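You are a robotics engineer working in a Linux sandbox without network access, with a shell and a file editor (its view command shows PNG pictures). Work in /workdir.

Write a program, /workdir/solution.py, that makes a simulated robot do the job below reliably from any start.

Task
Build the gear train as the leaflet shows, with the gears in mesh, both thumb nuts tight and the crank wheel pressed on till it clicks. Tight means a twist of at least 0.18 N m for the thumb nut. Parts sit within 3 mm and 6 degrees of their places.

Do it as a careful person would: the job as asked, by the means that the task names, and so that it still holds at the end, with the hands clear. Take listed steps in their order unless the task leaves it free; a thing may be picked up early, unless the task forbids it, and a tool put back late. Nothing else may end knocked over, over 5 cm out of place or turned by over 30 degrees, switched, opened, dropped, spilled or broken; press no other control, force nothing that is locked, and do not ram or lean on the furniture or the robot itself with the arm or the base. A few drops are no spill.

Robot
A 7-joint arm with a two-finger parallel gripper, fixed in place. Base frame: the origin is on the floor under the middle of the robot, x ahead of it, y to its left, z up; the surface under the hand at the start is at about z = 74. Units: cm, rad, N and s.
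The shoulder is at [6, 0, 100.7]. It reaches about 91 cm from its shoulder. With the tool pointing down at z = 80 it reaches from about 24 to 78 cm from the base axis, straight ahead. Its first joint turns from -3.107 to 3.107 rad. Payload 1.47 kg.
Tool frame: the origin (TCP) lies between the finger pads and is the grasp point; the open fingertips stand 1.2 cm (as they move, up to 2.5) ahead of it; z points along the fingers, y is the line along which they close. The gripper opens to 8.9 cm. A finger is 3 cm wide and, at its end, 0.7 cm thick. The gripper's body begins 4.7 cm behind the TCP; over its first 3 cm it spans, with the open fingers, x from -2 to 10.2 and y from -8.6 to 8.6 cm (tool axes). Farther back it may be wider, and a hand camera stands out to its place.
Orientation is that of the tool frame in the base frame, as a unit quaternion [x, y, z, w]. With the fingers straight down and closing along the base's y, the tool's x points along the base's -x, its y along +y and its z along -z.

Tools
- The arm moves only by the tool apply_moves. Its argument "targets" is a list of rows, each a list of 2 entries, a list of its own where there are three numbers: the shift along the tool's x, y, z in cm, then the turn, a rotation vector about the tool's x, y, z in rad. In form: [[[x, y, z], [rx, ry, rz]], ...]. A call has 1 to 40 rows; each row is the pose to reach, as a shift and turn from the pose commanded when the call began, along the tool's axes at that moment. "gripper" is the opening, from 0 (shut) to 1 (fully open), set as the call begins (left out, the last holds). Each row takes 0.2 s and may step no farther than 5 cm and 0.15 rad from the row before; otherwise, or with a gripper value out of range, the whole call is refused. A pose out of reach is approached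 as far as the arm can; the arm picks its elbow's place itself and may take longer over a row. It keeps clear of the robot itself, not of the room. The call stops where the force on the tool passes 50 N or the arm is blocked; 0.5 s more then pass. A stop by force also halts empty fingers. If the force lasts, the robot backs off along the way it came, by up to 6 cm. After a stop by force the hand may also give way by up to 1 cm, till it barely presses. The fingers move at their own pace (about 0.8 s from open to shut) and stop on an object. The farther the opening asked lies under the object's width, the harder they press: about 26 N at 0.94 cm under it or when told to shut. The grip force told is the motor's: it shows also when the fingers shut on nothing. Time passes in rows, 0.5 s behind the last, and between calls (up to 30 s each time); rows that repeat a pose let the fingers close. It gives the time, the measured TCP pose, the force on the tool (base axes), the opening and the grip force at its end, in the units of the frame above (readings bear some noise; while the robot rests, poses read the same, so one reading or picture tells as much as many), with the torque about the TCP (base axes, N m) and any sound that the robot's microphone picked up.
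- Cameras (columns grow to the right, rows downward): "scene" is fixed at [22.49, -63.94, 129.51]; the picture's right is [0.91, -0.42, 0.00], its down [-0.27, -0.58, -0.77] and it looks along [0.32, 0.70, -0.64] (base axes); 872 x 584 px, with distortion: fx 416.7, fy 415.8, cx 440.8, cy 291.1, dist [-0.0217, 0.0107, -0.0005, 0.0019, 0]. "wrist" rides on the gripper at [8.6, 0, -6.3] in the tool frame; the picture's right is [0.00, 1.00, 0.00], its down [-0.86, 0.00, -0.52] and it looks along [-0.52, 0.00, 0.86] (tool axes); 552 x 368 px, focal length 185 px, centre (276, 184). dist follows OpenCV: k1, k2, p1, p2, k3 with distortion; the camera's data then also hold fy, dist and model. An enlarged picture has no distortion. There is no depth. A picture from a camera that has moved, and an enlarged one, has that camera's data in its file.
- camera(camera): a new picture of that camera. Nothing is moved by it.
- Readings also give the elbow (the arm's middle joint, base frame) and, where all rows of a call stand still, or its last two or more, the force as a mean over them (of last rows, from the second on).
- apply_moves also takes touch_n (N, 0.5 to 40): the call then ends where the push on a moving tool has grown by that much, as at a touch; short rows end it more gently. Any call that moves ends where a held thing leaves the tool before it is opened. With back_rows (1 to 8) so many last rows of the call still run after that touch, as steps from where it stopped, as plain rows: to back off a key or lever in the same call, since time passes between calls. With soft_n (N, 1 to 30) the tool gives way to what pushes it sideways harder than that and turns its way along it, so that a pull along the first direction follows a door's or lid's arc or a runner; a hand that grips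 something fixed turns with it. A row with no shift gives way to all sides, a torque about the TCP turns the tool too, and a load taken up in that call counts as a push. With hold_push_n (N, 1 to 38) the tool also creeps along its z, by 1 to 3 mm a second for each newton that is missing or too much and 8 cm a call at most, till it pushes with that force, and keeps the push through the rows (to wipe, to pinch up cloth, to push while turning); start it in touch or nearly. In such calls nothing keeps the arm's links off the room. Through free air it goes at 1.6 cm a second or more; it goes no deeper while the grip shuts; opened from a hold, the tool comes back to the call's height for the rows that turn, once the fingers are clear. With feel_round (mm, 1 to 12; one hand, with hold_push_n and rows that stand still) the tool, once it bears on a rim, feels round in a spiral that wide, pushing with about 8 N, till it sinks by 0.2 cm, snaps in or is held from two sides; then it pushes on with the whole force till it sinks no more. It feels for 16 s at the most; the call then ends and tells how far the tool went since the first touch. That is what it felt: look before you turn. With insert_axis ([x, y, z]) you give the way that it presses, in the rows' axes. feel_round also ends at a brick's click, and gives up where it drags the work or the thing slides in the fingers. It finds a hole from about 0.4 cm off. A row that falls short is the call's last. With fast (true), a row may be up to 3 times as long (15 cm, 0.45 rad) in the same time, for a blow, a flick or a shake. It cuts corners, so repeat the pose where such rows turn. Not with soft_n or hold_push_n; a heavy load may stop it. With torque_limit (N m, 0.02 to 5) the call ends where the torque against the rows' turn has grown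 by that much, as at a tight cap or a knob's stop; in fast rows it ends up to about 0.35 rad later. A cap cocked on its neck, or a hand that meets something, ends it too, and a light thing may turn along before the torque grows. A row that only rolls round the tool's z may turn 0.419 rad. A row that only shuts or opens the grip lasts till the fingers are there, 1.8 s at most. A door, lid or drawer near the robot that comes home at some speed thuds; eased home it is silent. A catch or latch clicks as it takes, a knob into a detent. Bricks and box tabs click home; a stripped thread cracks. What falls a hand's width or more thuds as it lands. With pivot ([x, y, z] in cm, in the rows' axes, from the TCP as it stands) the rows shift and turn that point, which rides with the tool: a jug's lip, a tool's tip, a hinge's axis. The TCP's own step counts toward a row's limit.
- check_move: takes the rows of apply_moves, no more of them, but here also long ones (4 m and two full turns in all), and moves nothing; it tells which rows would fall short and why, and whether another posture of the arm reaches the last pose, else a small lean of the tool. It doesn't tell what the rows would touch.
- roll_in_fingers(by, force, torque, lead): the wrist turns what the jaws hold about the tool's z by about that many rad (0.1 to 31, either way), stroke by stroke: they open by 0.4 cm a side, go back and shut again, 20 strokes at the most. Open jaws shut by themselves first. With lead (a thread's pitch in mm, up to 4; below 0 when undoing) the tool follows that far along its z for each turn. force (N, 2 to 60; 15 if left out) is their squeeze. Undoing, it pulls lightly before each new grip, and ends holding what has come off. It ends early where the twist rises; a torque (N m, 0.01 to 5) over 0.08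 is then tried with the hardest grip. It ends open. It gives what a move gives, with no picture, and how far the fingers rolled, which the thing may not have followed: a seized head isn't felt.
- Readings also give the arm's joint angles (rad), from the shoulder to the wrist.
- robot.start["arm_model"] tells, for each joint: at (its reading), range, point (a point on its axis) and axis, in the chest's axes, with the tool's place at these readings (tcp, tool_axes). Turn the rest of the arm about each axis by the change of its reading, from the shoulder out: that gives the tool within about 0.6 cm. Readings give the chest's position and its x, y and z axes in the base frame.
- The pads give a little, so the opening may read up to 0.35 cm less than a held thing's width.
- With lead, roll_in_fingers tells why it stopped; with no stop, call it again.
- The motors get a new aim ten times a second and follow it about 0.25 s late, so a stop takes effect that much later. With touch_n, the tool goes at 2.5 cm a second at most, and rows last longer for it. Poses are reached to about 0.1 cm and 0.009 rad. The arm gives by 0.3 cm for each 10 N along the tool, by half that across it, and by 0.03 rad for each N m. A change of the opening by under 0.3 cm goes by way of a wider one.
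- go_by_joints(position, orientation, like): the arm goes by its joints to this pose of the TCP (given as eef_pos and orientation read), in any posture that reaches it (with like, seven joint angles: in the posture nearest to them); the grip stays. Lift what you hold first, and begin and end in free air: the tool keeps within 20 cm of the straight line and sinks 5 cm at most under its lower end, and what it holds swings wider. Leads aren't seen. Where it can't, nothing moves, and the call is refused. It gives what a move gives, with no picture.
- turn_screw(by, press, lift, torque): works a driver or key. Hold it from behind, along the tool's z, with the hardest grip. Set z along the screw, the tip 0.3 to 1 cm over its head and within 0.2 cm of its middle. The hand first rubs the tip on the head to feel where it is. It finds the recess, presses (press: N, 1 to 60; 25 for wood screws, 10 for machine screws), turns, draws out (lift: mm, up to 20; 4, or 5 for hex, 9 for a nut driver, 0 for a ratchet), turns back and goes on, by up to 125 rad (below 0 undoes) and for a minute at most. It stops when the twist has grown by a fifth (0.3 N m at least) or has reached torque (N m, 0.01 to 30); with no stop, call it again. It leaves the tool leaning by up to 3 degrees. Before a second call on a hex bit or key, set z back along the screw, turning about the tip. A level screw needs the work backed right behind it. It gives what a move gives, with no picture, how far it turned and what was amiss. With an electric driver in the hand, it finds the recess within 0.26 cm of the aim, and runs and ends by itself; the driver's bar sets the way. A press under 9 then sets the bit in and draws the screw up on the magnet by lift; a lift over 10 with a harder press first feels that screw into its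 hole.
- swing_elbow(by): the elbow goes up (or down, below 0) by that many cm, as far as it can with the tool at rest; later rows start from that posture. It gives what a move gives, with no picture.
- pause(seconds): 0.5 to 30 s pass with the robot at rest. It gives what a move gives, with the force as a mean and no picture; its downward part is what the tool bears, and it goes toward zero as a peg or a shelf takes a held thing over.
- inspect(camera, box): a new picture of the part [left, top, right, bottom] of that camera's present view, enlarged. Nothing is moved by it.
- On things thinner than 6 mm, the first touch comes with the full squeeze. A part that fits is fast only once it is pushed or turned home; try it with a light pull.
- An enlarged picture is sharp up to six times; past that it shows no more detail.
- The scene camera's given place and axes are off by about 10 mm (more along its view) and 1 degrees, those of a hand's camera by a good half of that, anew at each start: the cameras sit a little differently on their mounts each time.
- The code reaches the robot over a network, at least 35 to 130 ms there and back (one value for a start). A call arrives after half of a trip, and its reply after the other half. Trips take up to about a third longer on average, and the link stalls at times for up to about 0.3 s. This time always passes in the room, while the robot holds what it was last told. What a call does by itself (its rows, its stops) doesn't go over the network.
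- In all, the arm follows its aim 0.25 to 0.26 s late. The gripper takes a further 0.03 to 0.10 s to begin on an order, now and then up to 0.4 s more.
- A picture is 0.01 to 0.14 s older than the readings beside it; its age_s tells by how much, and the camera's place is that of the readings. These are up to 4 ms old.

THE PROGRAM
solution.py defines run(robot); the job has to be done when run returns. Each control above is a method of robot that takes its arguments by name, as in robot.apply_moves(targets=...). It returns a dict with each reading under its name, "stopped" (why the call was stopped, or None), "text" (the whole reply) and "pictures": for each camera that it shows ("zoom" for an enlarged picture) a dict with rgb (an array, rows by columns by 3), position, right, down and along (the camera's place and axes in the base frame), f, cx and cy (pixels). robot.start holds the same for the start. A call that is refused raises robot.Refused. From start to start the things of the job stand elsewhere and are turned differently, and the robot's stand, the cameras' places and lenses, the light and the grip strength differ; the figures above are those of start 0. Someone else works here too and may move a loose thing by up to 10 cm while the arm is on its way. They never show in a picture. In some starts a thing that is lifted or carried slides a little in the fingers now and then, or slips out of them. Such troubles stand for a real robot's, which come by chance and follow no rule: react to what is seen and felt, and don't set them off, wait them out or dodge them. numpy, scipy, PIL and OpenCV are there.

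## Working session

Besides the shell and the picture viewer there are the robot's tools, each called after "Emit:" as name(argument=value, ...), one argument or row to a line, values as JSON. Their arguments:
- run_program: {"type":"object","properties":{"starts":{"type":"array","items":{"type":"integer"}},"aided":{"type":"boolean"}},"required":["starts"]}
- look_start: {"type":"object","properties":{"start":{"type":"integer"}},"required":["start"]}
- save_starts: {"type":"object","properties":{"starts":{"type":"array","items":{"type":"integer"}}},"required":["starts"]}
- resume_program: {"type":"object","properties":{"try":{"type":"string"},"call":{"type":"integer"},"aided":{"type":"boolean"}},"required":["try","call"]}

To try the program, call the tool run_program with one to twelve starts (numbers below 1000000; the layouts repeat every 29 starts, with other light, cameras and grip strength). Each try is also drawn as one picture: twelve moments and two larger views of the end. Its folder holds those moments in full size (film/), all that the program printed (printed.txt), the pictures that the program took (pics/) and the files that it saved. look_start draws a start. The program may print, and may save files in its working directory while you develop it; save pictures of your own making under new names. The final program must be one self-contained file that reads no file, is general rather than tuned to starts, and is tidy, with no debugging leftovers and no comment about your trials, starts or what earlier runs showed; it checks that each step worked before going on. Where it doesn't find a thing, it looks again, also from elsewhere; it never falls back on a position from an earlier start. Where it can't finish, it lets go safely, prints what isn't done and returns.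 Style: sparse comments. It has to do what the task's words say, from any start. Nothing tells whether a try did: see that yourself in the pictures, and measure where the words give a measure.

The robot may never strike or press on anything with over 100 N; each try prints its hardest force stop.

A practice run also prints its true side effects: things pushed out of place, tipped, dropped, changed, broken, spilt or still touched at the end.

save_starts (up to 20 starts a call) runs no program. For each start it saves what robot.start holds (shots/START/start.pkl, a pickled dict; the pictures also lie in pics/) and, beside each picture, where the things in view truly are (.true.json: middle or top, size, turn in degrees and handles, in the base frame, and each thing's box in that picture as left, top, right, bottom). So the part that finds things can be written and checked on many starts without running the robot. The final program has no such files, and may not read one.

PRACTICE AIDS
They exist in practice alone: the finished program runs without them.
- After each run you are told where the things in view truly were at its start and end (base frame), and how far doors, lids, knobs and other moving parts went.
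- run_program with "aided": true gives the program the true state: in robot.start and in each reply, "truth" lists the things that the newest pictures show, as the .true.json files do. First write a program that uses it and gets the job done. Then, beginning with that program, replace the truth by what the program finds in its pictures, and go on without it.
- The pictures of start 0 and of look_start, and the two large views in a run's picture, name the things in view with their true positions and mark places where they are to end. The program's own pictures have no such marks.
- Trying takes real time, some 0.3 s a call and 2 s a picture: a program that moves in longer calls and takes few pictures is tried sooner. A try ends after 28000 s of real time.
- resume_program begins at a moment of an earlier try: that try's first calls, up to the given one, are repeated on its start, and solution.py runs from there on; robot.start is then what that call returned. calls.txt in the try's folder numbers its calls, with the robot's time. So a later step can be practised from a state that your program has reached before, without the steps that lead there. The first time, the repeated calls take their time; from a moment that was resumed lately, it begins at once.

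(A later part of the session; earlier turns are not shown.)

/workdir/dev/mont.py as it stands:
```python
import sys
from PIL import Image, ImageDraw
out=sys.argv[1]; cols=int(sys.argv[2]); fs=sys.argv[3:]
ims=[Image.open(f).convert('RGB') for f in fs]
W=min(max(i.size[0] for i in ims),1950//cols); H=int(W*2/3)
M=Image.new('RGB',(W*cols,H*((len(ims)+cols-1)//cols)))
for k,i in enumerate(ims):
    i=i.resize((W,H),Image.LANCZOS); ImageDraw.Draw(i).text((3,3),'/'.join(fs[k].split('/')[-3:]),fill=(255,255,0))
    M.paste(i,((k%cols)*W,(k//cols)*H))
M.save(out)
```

```bash
cd /workdir; d=$(ls -d runs/* | tail -1); echo $d; grep -e BOTTOM -e TRUTH -e touch_n -e "'gripper': 0}" -e BASE -e roll -e hold_push $d/printed.txt | cut -c1-530; python3 dev/mont.py pics/m.png 5 $(ls $d/pics/*zoom.png | tail -25)
```

```text
runs/008_start0
8 go [ 42.6 -14.5  77. ] {'touch_n': 6} err [0.09 0.02 0.12] rot [-0.001  0.003 -0.006] F [-0.1, 0.1, 0.0] T [-0.01, -0.01, 0.01] gap 3.97 0.1 t 257.4 []
12 go [ 42.5  -14.47  76.81] {'gripper': 0} err [ 0.07 -0.03  0.1 ] rot [ 0.001  0.002 -0.006] F [-0.3, -1.3, -0.4] T [0.05, 0.0, -0.02] gap 2.61 25.8 t 261.6 []
BASE [{'name': 'gear train base', 'centre': [58.0, -2.0, 77.3], 'size': [23.0, 8.5, 6.6], 'yaw': -90.0, 'tilt': 0, 'foot_top_z': [74.0, 80.6]}]
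24 go [57.83  7.58 81.91] {'touch_n': 8} err [ 0.15 -0.03  0.99] rot [ 0.001  0.004 -0.   ] F [0.1, -0.6, -0.4] T [0.0, 0.02, 0.05] gap 2.61 26.2 t 276.3 ["stopped in row 5: the force on the tool changed by as much as was asked; the commanded pose now lies on the row's line, as far along as the tool got"]
BOTTOM thumb nut 79.99000000000001
26 roll_in_fingers {'by': 31, 'lead': 1.0, 'torque': 0.25} p [58.    7.57 82.58] F [0.2, -1.1, 0.1] T [-0.01, -0.03, -0.02] gap 3.87 t 337.4 ['fingers rolled: 17.279', 'strokes: 7']
TRUTH [{'name': 'thumb nut', 'centre': [58.0, 7.6, 80.4], 'size': [2.6, 2.6, 1.4], 'yaw': 175.0, 'tilt': 0, 'foot_top_z': [79.7, 81.1]}, {'name': 'thumb nut', 'centre': [41.9, -8.7, 74.7], 'size': [2.6, 2.6, 1.4], 'yaw': -64.0, 'tilt': 0, 'foot_top_z': [74.0, 75.4]}]
29 roll_in_fingers {'by': 31, 'lead': 1.0, 'torque': 0.25} p [57.99  7.58 82.48] F [1.0, 0.3, -1.0] T [-0.01, 0.0, 0.02] gap 3.87 t 397.6 ['fingers rolled: 15.708', 'strokes: 6']
TRUTH [{'name': 'thumb nut', 'centre': [58.0, 7.6, 80.2], 'size': [2.6, 2.6, 1.4], 'yaw': -9.0, 'tilt': 0, 'foot_top_z': [79.5, 80.9]}, {'name': 'thumb nut', 'centre': [41.9, -8.7, 74.7], 'size': [2.6, 2.6, 1.4], 'yaw': -64.0, 'tilt': 0, 'foot_top_z': [74.0, 75.4]}]
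32 roll_in_fingers {'by': 31, 'lead': 1.0, 'torque': 0.25} p [57.96  7.62 82.38] F [-0.3, -0.7, 0.5] T [0.0, -0.03, 0.03] gap 3.87 t 432.5 ['fingers rolled: 4.992', 'strokes: 4']
TRUTH [{'name': 'thumb nut', 'centre': [58.0, 7.6, 80.1], 'size': [2.6, 2.6, 1.4], 'yaw': 68.0, 'tilt': 0, 'foot_top_z': [79.4, 80.8]}, {'name': 'thumb nut', 'centre': [41.9, -8.7, 74.7], 'size': [2.6, 2.6, 1.4], 'yaw': -64.0, 'tilt': 0, 'foot_top_z': [74.0, 75.4]}]
TRUTH [{'name': 'thumb nut', 'centre': [58.0, 7.6, 80.1], 'size': [2.6, 2.6, 1.4], 'yaw': 68.0, 'tilt': 0, 'foot_top_z': [79.4, 80.8]}, {'name': 'thumb nut', 'centre': [41.9, -8.7, 74.7], 'size': [2.6, 2.6, 1.4], 'yaw': -64.0, 'tilt': 0, 'foot_top_z': [74.0, 75.4]}]
51 go [41.9 -8.7 77. ] {'touch_n': 6} err [-0.06 -0.03  0.02] rot [ 0.001  0.002 -0.004] F [-0.1, 0.2, -0.2] T [0.0, -0.01, -0.04] gap 3.94 0.1 t 453.1 []
54 go [41.86 -8.65 76.87] {'gripper': 0} err [ 0.01 -0.06  0.07] rot [ 0.001  0.002 -0.004] F [0.1, 1.1, 0.5] T [0.01, -0.01, 0.03] gap 2.55 25.7 t 456.4 []
BASE [{'name': 'gear train base', 'centre': [58.0, -2.0, 77.3], 'size': [23.0, 8.5, 6.6], 'yaw': -90.0, 'tilt': 0, 'foot_top_z': [74.0, 80.6]}]
71 go [ 58.   -11.61  81.94] {'touch_n': 8} err [-0.01 -0.02  0.98] rot [ 0.003  0.    -0.   ] F [-0.2, -0.8, 0.1] T [0.02, 0.0, 0.02] gap 2.55 26.3 t 476.6 ["stopped in row 5: the force on the tool changed by as much as was asked; the commanded pose now lies on the row's line, as far along as the tool got"]
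BOTTOM thumb nut 79.98
73 roll_in_fingers {'by': 31, 'lead': 1.0, 'torque': 0.25} p [ 58.04 -11.63  82.68] F [0.1, 0.6, -0.5] T [-0.02, -0.06, -0.02] gap 3.89 t 538.2 ['fingers rolled: 17.628', 'strokes: 7']
TRUTH [{'name': 'thumb nut', 'centre': [58.0, 7.6, 80.1], 'size': [2.6, 2.6, 1.4], 'yaw': 68.0, 'tilt': 0, 'foot_top_z': [79.4, 80.8]}, {'name': 'thumb nut', 'centre': [58.0, -11.6, 80.4], 'size': [2.6, 2.6, 1.4], 'yaw': 129.0, 'tilt': 0, 'foot_top_z': [79.7, 81.1]}]
76 roll_in_fingers {'by': 31, 'lead': 1.0, 'torque': 0.25} p [ 57.99 -11.57  82.49] F [-0.5, 0.0, 0.6] T [0.02, -0.01, -0.01] gap 3.89 t 598.3 ['fingers rolled: 15.708', 'strokes: 6']
TRUTH [{'name': 'thumb nut', 'centre': [58.0, 7.6, 80.1], 'size': [2.6, 2.6, 1.4], 'yaw': 68.0, 'tilt': 0, 'foot_top_z': [79.4, 80.8]}, {'name': 'thumb nut', 'centre': [58.0, -11.6, 80.2], 'size': [2.6, 2.6, 1.4], 'yaw': -51.0, 'tilt': 0, 'foot_top_z': [79.5, 80.9]}]
79 roll_in_fingers {'by': 31, 'lead': 1.0, 'torque': 0.25} p [ 57.95 -11.55  82.44] F [-0.2, -0.8, 0.1] T [-0.02, -0.02, 0.02] gap 3.89 t 633.8 ['fingers rolled: 4.73', 'strokes: 4']
TRUTH [{'name': 'thumb nut', 'centre': [58.0, 7.6, 80.1], 'size': [2.6, 2.6, 1.4], 'yaw': 68.0, 'tilt': 0, 'foot_top_z': [79.4, 80.8]}, {'name': 'thumb nut', 'centre': [58.0, -11.6, 80.1], 'size': [2.6, 2.6, 1.4], 'yaw': 39.0, 'tilt': 0, 'foot_top_z': [79.4, 80.8]}]
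TRUTH [{'name': 'thumb nut', 'centre': [58.0, 7.6, 80.1], 'size': [2.6, 2.6, 1.4], 'yaw': 68.0, 'tilt': 0, 'foot_top_z': [79.4, 80.8]}, {'name': 'thumb nut', 'centre': [58.0, -11.6, 80.1], 'size': [2.6, 2.6, 1.4], 'yaw': 39.0, 'tilt': 0, 'foot_top_z': [79.4, 80.8]}]
99 go [ 67.5  -21.8   77.06] {'touch_n': 6} err [ 0.02  0.05 -0.1 ] rot [0.003 0.003 0.002] F [0.0, 0.3, -0.7] T [0.03, 0.0, 0.01] gap 5.77 0.1 t 656.0 []
102 go [ 67.48 -21.85  77.03] {'gripper': 0} err [-0.02  0.02 -0.05] rot [0.001 0.002 0.002] F [0.5, -0.2, 0.6] T [-0.01, -0.02, 0.0] gap 4.37 25.5 t 659.6 []
BASE [{'name': 'gear train base', 'centre': [58.0, -2.0, 77.3], 'size': [23.0, 8.5, 6.6], 'yaw': -90.0, 'tilt': 0, 'foot_top_z': [74.0, 80.6]}]
115 go [57.98  3.41 81.18] {'touch_n': 8} err [-0.01  0.    1.4 ] rot [0.003 0.    0.003] F [0.7, 0.6, 1.6] T [0.01, -0.01, 0.02] gap 4.37 25.8 t 675.6 ['heard: snap', "stopped in row 6: the force on the tool changed by as much as was asked; the commanded pose now lies on the row's line, as far along as the tool got"]
BOTTOM crank wheel 80.0
TRUTH [{'name': 'crank wheel', 'centre': [58.0, 3.4, 81.5], 'size': [4.4, 4.4, 3.0], 'yaw': -26.0, 'tilt': 0, 'foot_top_z': [80.0, 83.0]}]
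118 go [57.98  3.41 82.58] {'hold_push_n': 12} err [ 0.03  0.   -0.02] rot [ 0.003 -0.003  0.003] F [-4.2, 0.6, 10.1] T [0.0, 0.17, -0.01] gap 4.37 25.9 t 678.4 []
BOTTOM 79.98
TRUTH [{'name': 'crank wheel', 'centre': [58.0, 3.4, 81.5], 'size': [4.4, 4.4, 3.0], 'yaw': -26.0, 'tilt': 0, 'foot_top_z': [80.0, 83.0]}]
121 go [57.98  3.41 82.56] {'hold_push_n': 18} err [ 0.09  0.03 -0.04] rot [ 0.003 -0.006  0.003] F [-6.6, 0.0, 18.5] T [0.01, 0.23, -0.04] gap 4.37 25.4 t 681.1 []
BOTTOM 79.94
TRUTH [{'name': 'crank wheel', 'centre': [58.1, 3.4, 81.5], 'size': [4.4, 4.4, 3.0], 'yaw': -26.0, 'tilt': 1, 'foot_top_z': [80.0, 83.0]}]
124 go [57.98  3.41 82.52] {'hold_push_n': 25} err [ 0.11  0.05 -0.66] rot [ 0.004 -0.007  0.003] F [-8.1, -0.7, 22.8] T [-0.02, 0.23, -0.04] gap 4.37 25.3 t 683.9 []
BOTTOM 79.28
TRUTH [{'name': 'crank wheel', 'centre': [58.1, 3.4, 81.5], 'size': [4.4, 4.4, 3.0], 'yaw': -27.0, 'tilt': 1, 'foot_top_z': [80.0, 83.0]}]
127 go [57.98  3.41 81.86] {'hold_push_n': 32} err [ 0.12  0.01 -3.56] rot [ 0.003 -0.008  0.003] F [-1.5, 1.0, 9.3] T [0.0, -0.03, 0.02] gap 4.65 21.1 t 686.6 []
BOTTOM 75.72
TRUTH [{'name': 'crank wheel', 'centre': [58.1, 3.4, 81.5], 'size': [4.4, 4.4, 3.0], 'yaw': -31.0, 'tilt': 1, 'foot_top_z': [80.0, 83.0]}]
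TRUTH [{'name': 'crank wheel', 'centre': [58.0, 3.4, 81.5], 'size': [4.4, 4.4, 3.0], 'yaw': -31.0, 'tilt': 0, 'foot_top_z': [80.0, 83.0]}]
```

View /workdir/pics/m.png

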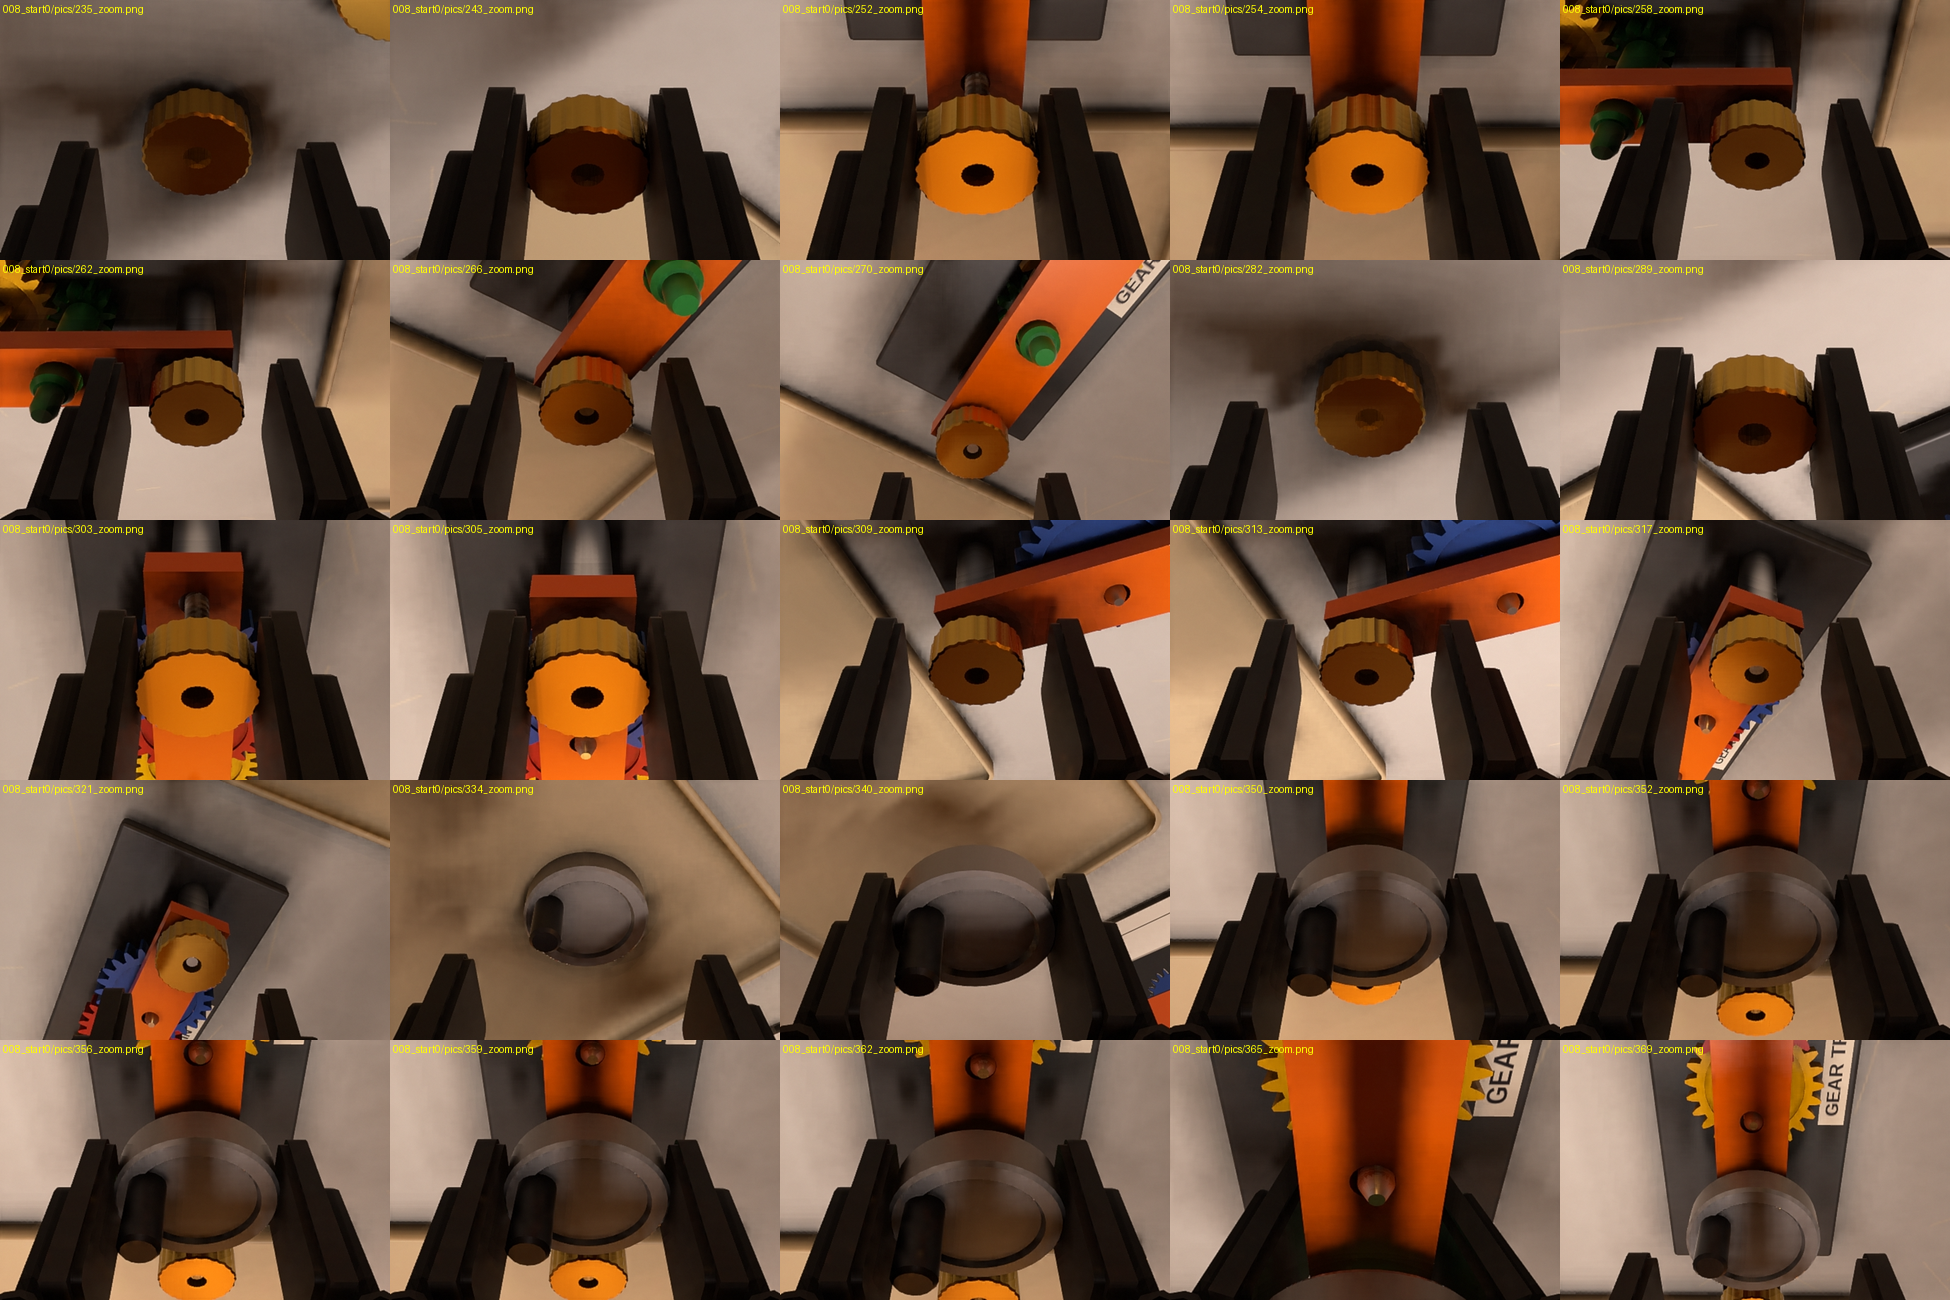

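```bash
cd /workdir; ls; ls dev runs shots; cat dev/arm2.py; cat dev/aid2.py; cat dev/v0.py
```

```text
dev
pics
runs
shots
solution.py
start0
dev:
aid1.py
aid2.py
arm0.py
arm1.py
arm2.py
fix004.npy
fix004b.npy
fix004c.npy
mont.py
t1.py
t2.py
t3.py
t4.py
t5.py
t6.py
v0.py

runs:
002_start0
003_start0
004_start0
005_start0
006_start0
007_start0
008_start0

shots:
0
1
10
11
12
13
14
2
3
4
5
6
7
8
9
import numpy as np, time, pickle
from scipy.spatial.transform import Rotation as Rot
np.set_printoptions(suppress=True,precision=3)
def down(psi, tilt=0.0):
    c,s=np.cos(psi),np.sin(psi)
    R=np.array([[c,s,0],[s,-c,0],[0,0,-1.0]])
    return R@Rot.from_rotvec([0,tilt,0]).as_matrix()
def wrap(a): return (a+np.pi)%(2*np.pi)-np.pi
def tip(gap): return 1.22-4.204+np.sqrt(5.5**2-(gap/2-.894)**2)
STD=('stopped','text','t','eef_pos','orientation','force','torque','finger_gap','finger_force','joint angles','elbow','chest position','chest axes','pictures','truth','mean force')
class Arm:
    def __init__(s,robot):
        s.robot=robot; s.take(robot.start); s.cp=s.p.copy(); s.cR=s.R.copy(); s.shots=[]; s.n=0
    def take(s,r):
        s.r=r
        if 'eef_pos' in r:
            s.p=np.array(r['eef_pos'],float); s.R=Rot.from_quat(r['orientation']).as_matrix(); s.q=np.array(r['joint angles']); s.gap=r['finger_gap']
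        return r
    def extra(s,r): return [l for l in r['text'].split('\n') if l.split(':')[0] not in STD and 'joints allow' not in l]
    def call(s,name,**kw):
        r=s.take(getattr(s.robot,name)(**kw)); s.n+=1
        print(s.n,name,kw,'p',s.p,'F',r['force'],'T',r['torque'],'gap',r['finger_gap'],'t',r['t'],s.extra(r))
        s.cp,s.cR=s.p.copy(),s.R.copy(); return r
    def go(s,p=None,R=None,step=3.0,hold=0,**kw):
        R=s.cR if R is None else R
        p=s.cp if p is None else np.array(p,float)
        az0=np.arctan2(s.cp[1],s.cp[0]-6); az1=np.arctan2(p[1],p[0]-6)
        ps0=np.arctan2(s.cR[1,1],s.cR[0,1]); ps1=np.arctan2(R[1,1],R[0,1])
        q7=s.q[6]
        d=wrap(ps1-ps0)
        want=wrap(az1-(ps1+np.pi/2))
        if abs(d)>.5 or abs(az1-az0)>.1: d=min((d+k*2*np.pi for k in(-1,0,1)),key=lambda x:abs(q7+(az1-az0)-x-want))
        rest=Rot.from_matrix((Rot.from_rotvec([0,0,d]).as_matrix()@s.cR).T@R).as_rotvec()
        n=int(max(1,np.ceil(np.linalg.norm(p-s.cp)/step),np.ceil((abs(d)+np.linalg.norm(rest))/0.145)))
        if n+hold>40 or abs(d)>3:
            k=0.5
            s.go(s.cp+(p-s.cp)*k,Rot.from_rotvec([0,0,d*k]).as_matrix()@s.cR@Rot.from_rotvec(rest*k).as_matrix(),step,**kw)
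            return s.go(p,R,step,hold,**kw)
        rows=[]
        for i in range(1,n+1):
            k=i/n
            Rk=Rot.from_rotvec([0,0,d*k]).as_matrix()@s.cR@Rot.from_rotvec(rest*k).as_matrix()
            rows.append([(s.cR.T@(p-s.cp)*k).tolist(),Rot.from_matrix(s.cR.T@Rk).as_rotvec().tolist()])
        rows+=[rows[-1]]*hold
        r=s.take(s.robot.apply_moves(targets=rows,**kw)); s.n+=1
        er=Rot.from_matrix(s.R@R.T).as_rotvec()
        print(s.n,'go',np.round(p,2),kw,'err',np.round(s.p-p,2),'rot',np.round(er,3),'F',r['force'],'T',r['torque'],'gap',r['finger_gap'],r['finger_force'],'t',r['t'],s.extra(r))
        s.cp,s.cR=p.copy(),R.copy()
        if r['stopped'] or 'hold_push_n' in kw: s.cp[2]=s.p[2]
        if np.linalg.norm(s.p-s.cp)>.5 or 'soft_n' in kw or 'feel_round' in kw: s.cp=s.p.copy()
        if np.linalg.norm(er)>.02: s.cR=s.R.copy()
        return r
    def settle(s,p,R=None,tol=.05,ztol=.15,n=8):
        p=np.array(p,float)
        s.go(p,R,hold=1)
        for i in range(n):
            e=p-s.p
            if np.hypot(*e[:2])<tol and abs(e[2])<ztol: return
            s.go(s.cp+e+.25*(s.p-s.cp),hold=1)
    def snap(s,box=None,cam='wrist',tag=''):
        r=s.robot.camera(camera=cam) if box is None else s.robot.inspect(camera=cam,box=[int(round(b)) for b in box]); s.n+=1
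        P=dict(list(r['pictures'].values())[0]); P['tcp']=s.p.copy(); P['R']=s.R.copy(); P['tag']=tag; P['cam']=cam; P['gap']=s.gap; P['truth']=r.get('truth')
        s.shots.append(P); return P
    def save(s): pickle.dump(s.shots,open('shots.pkl','wb'))
    def look(s,X,zoom,tag=''):
        c=s.p+s.R@np.array([8.6,0,-6.3]); v=s.R.T@(np.array(X)-c)
        al=v@[-0.5172,0,0.8559]; u=276+185.3*v[1]/al; w=184+185.3*(v@[-0.8559,0,-0.5172])/al
        hw,hh=276/zoom,184/zoom
        u=np.clip(u,hw,552-hw); w=np.clip(w,hh,368-hh)
        return s.snap([u-hw,w-hh,u+hw,w+hh],tag=tag)
PARTS={'short spacer':(1.4,.15,5),'long spacer':(1.4,.5,5),'drive pinion':(1.3,2.2,3),'yellow double gear':(5.4,.15,3),'red double gear':(5.4,.15,3),'blue output gear':(5.4,.15,3),'bridge plate':(2.4,.15,1.5),'thumb nut':(2.6,.4,4),'crank wheel':(4.4,.2,3)}
class Job:
    def __init__(s,robot):
        s.a=Arm(robot); s.robot=robot; s.T=s.a.snap(cam='scene',tag='scene')['truth']
        s.base=np.array([58.,-2.])
        for t in s.T:
            if t['name']=='gear train base': s.base=np.array(t['centre'][:2])
    def truth(s,name):
        T=s.a.snap(tag='truth')['truth']
        r=[t for t in T if t['name']==name]; print('TRUTH',r); return r
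    def pick(s,name):
        a=s.a; w,h,zoom=PARTS[name]
        t=[t for t in s.T if t['name']==name and t['foot_top_z'][0]<74.6][0]; s.T.remove(t)
        x,y,_=t['centre']; z=t['foot_top_z'][0]
        psi=np.arctan2(y,x-6)+np.radians(160) if name!='bridge plate' else np.radians(t['yaw'])
        a.go([a.cp[0],a.cp[1],max(a.cp[2],86)])
        a.go([x,y,86],down(psi),gripper=(w+1.4)/8.9)
        a.settle([x,y,t['foot_top_z'][1]+3.5])
        a.look([x,y,z+1],zoom,'over '+name)
        zz=z+h+tip(w)
        a.go([x,y,zz+.1],step=1,touch_n=6)
        a.settle([x,y,zz],ztol=.06,tol=.08)
        a.go(gripper=0)
        off=a.p-[x,y,z]
        a.go([x,y,80.9+off[2]+.5])
        a.look(a.p-off+[0,0,.8],zoom,'held '+name)
        return off[2]
    def place(s,name,u,top,seat,psi=-np.pi/2,spin=False):
        a=s.a; w,h,zoom=PARTS[name]
        dz=s.pick(name)
        if a.gap<w-.3: raise SystemExit('no grip')
        b=[t for t in a.snap(cam='wrist',tag='base')['truth']+a.snap(cam='scene',tag='base')['truth'] if t['name']=='gear train base']
        print('BASE',b[:1])
        x,y=s.base+[0,u]
        a.go([x,y,a.cp[2]],down(psi))
        a.settle([x,y,top+dz+.3],tol=.04)
        a.look(a.p-[0,0,dz-.8],zoom,'above '+name)
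        r=a.go([a.cp[0],a.cp[1],seat+dz-.4],step=.4,touch_n=8)
        print('BOTTOM',name,a.p[2]-dz)
        a.look(a.p-[0,0,dz-.8],zoom,'down '+name)
        k=0
        while spin and a.p[2]-dz>seat+.3 and k<6:
            k+=1
            a.go(a.cp+[0,0,.2]); psi+=.06
            a.go(R=down(psi))
            a.go([a.cp[0],a.cp[1],seat+dz-.4],step=.4,touch_n=8)
            print('BOTTOM',name,a.p[2]-dz)
        return dz
    def release(s,name):
        a=s.a; w,h,zoom=PARTS[name]
        a.go(gripper=(w+.8)/8.9)
        a.go([a.cp[0],a.cp[1],86],step=1.5)
        s.truth(name)
        a.look([a.p[0],a.p[1],77],3,'done '+name)

def run(robot):
    j=Job(robot); a=j.a
    try:
        for u in (9.6,-9.6):
            dz=j.place('thumb nut',u,80.6,79.4)
            for k in range(6):
                r=a.call('roll_in_fingers',by=31,lead=1.0,torque=.25)
                j.truth('thumb nut'); a.look(a.p-[0,0,2],3,'rolled')
                if 'twist' in r['text'] or 'tight' in r['text']: break
            j.release('thumb nut')
        dz=j.place('crank wheel',5.4,80.8,79.0)
        j.truth('crank wheel')
        for F in (12,18,25,32):
            r=a.go(hold=8,hold_push_n=F); print('BOTTOM',a.p[2]-dz)
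            j.truth('crank wheel'); a.look(a.p-[0,0,2],3,'pressed')
            if 'click' in r['text']: break
        j.release('crank wheel')
    finally: a.save()
import numpy as np, cv2, pickle
from scipy.spatial.transform import Rotation as Rot
from scipy.optimize import least_squares
from scipy.ndimage import map_coordinates, gaussian_filter
class View:
    def __init__(s,P,fix=np.zeros(6)):
        s.P=P; s.rgb=P['rgb']; s.f=P['f']; s.c=np.array([P['cx'],P['cy']])
        A=np.array([P['right'],P['down'],P['along']]).T
        U,_,Vt=np.linalg.svd(A); s.A0=U@Vt; s.p0=np.array(P['position'],float); s.set(fix)
    def set(s,fix):
        s.A=s.A0@Rot.from_rotvec(fix[3:6]).as_matrix(); s.p=s.p0+s.A0@fix[:3]
        s.k=1+(fix[6] if len(fix)>6 else 0)
        return s
    def px(s,X):
        v=(np.asarray(X)-s.p)@s.A
        return s.c+s.k*s.f*v[...,:2]/v[...,2:3]-0.5
    def ray(s,u):
        u=(np.asarray(u,float)+0.5-s.c)/s.f/s.k
        return np.concatenate([u,np.ones(u.shape[:-1]+(1,))],-1)@s.A.T
    def on(s,u,z):
        r=s.ray(u); return s.p+r*((z-s.p[2])/r[...,2:3])
def tri(vs,us):
    A=np.zeros((3,3));b=np.zeros(3)
    for v,u in zip(vs,us):
        r=v.ray(u); r/=np.linalg.norm(r); M=np.eye(3)-np.outer(r,r); A+=M;b+=M@v.p
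    return np.linalg.solve(A,b)
```

View /workdir/start0/pics/000_scene.png

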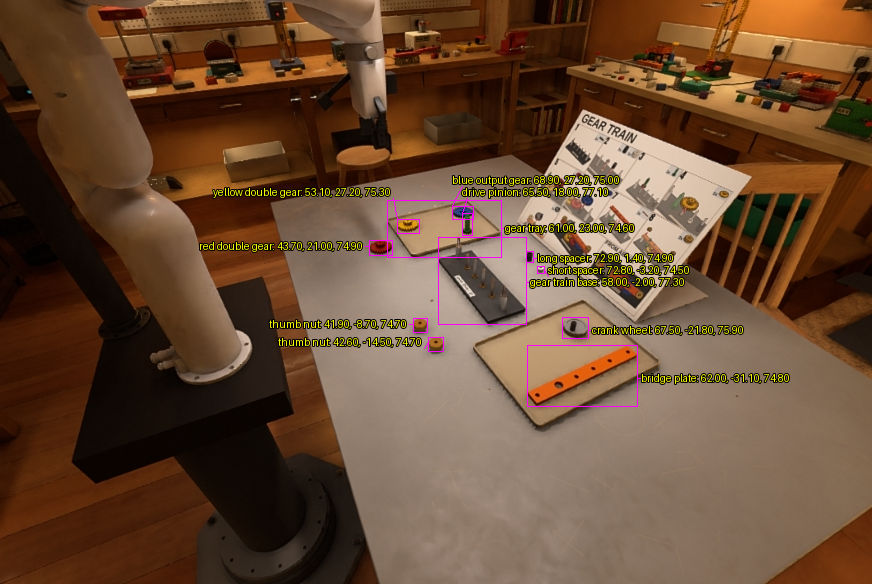

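View /workdir/start0/pics/000_wrist.png

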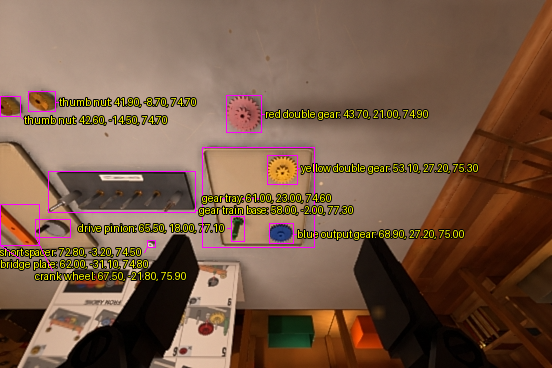

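```bash
cd /workdir; cat dev/mont.py; mkdir -p pics; python dev/mont.py pics/m_w.png 3 $(for i in 0 1 2 3 4 5 6 7 8 9 10 11 12 13 14; do echo shots/$i/pics/000_wrist.png; done); python - <<'E'
import json
for i in range(15):
    T={}
    for c in ('scene','wrist'):
        d=json.load(open(f'/workdir/shots/{i}/pics/000_{c}.true.json'))
        if i==0 and c=='scene': print(json.dumps(d)[:900])
E
```

```text
import sys
from PIL import Image, ImageDraw
out=sys.argv[1]; cols=int(sys.argv[2]); fs=sys.argv[3:]
ims=[Image.open(f).convert('RGB') for f in fs]
W=min(max(i.size[0] for i in ims),1950//cols); H=int(W*2/3)
M=Image.new('RGB',(W*cols,H*((len(ims)+cols-1)//cols)))
for k,i in enumerate(ims):
    i=i.resize((W,H),Image.LANCZOS); ImageDraw.Draw(i).text((3,3),'/'.join(fs[k].split('/')[-3:]),fill=(255,255,0))
    M.paste(i,((k%cols)*W,(k//cols)*H))
M.save(out)
{"time_s": 0.0, "things": [{"name": "short spacer", "centre": [72.8, -3.2, 74.5], "size": [1.4, 1.4, 1.0], "yaw": 105.0, "tilt": 0, "foot_top_z": [74.0, 74.9], "box": [537, 266, 544, 273]}, {"name": "long spacer", "centre": [72.9, 1.4, 74.9], "size": [1.4, 1.4, 1.9], "yaw": 43.0, "tilt": 0, "foot_top_z": [74.0, 75.9], "box": [526, 251, 533, 262]}, {"name": "drive pinion", "centre": [65.5, 18.0, 77.1], "size": [2.4, 2.3, 5.4], "yaw": -94.0, "tilt": 0, "foot_top_z": [74.4, 79.8], "box": [462, 213, 472, 235]}, {"name": "yellow double gear", "centre": [53.1, 27.2, 75.3], "size": [5.4, 5.4, 1.8], "yaw": -88.0, "tilt": 0, "foot_top_z": [74.4, 76.2], "box": [397, 219, 419, 233]}, {"name": "red double gear", "centre": [43.7, 21.0, 74.9], "size": [5.4, 5.4, 1.8], "yaw": -55.0, "tilt": 0, "foot_top_z": [74.0, 75.8], "box": [369, 240, 392, 255]}, {"name": "blue output gear", "centre": [68.9, 27.2, 
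```

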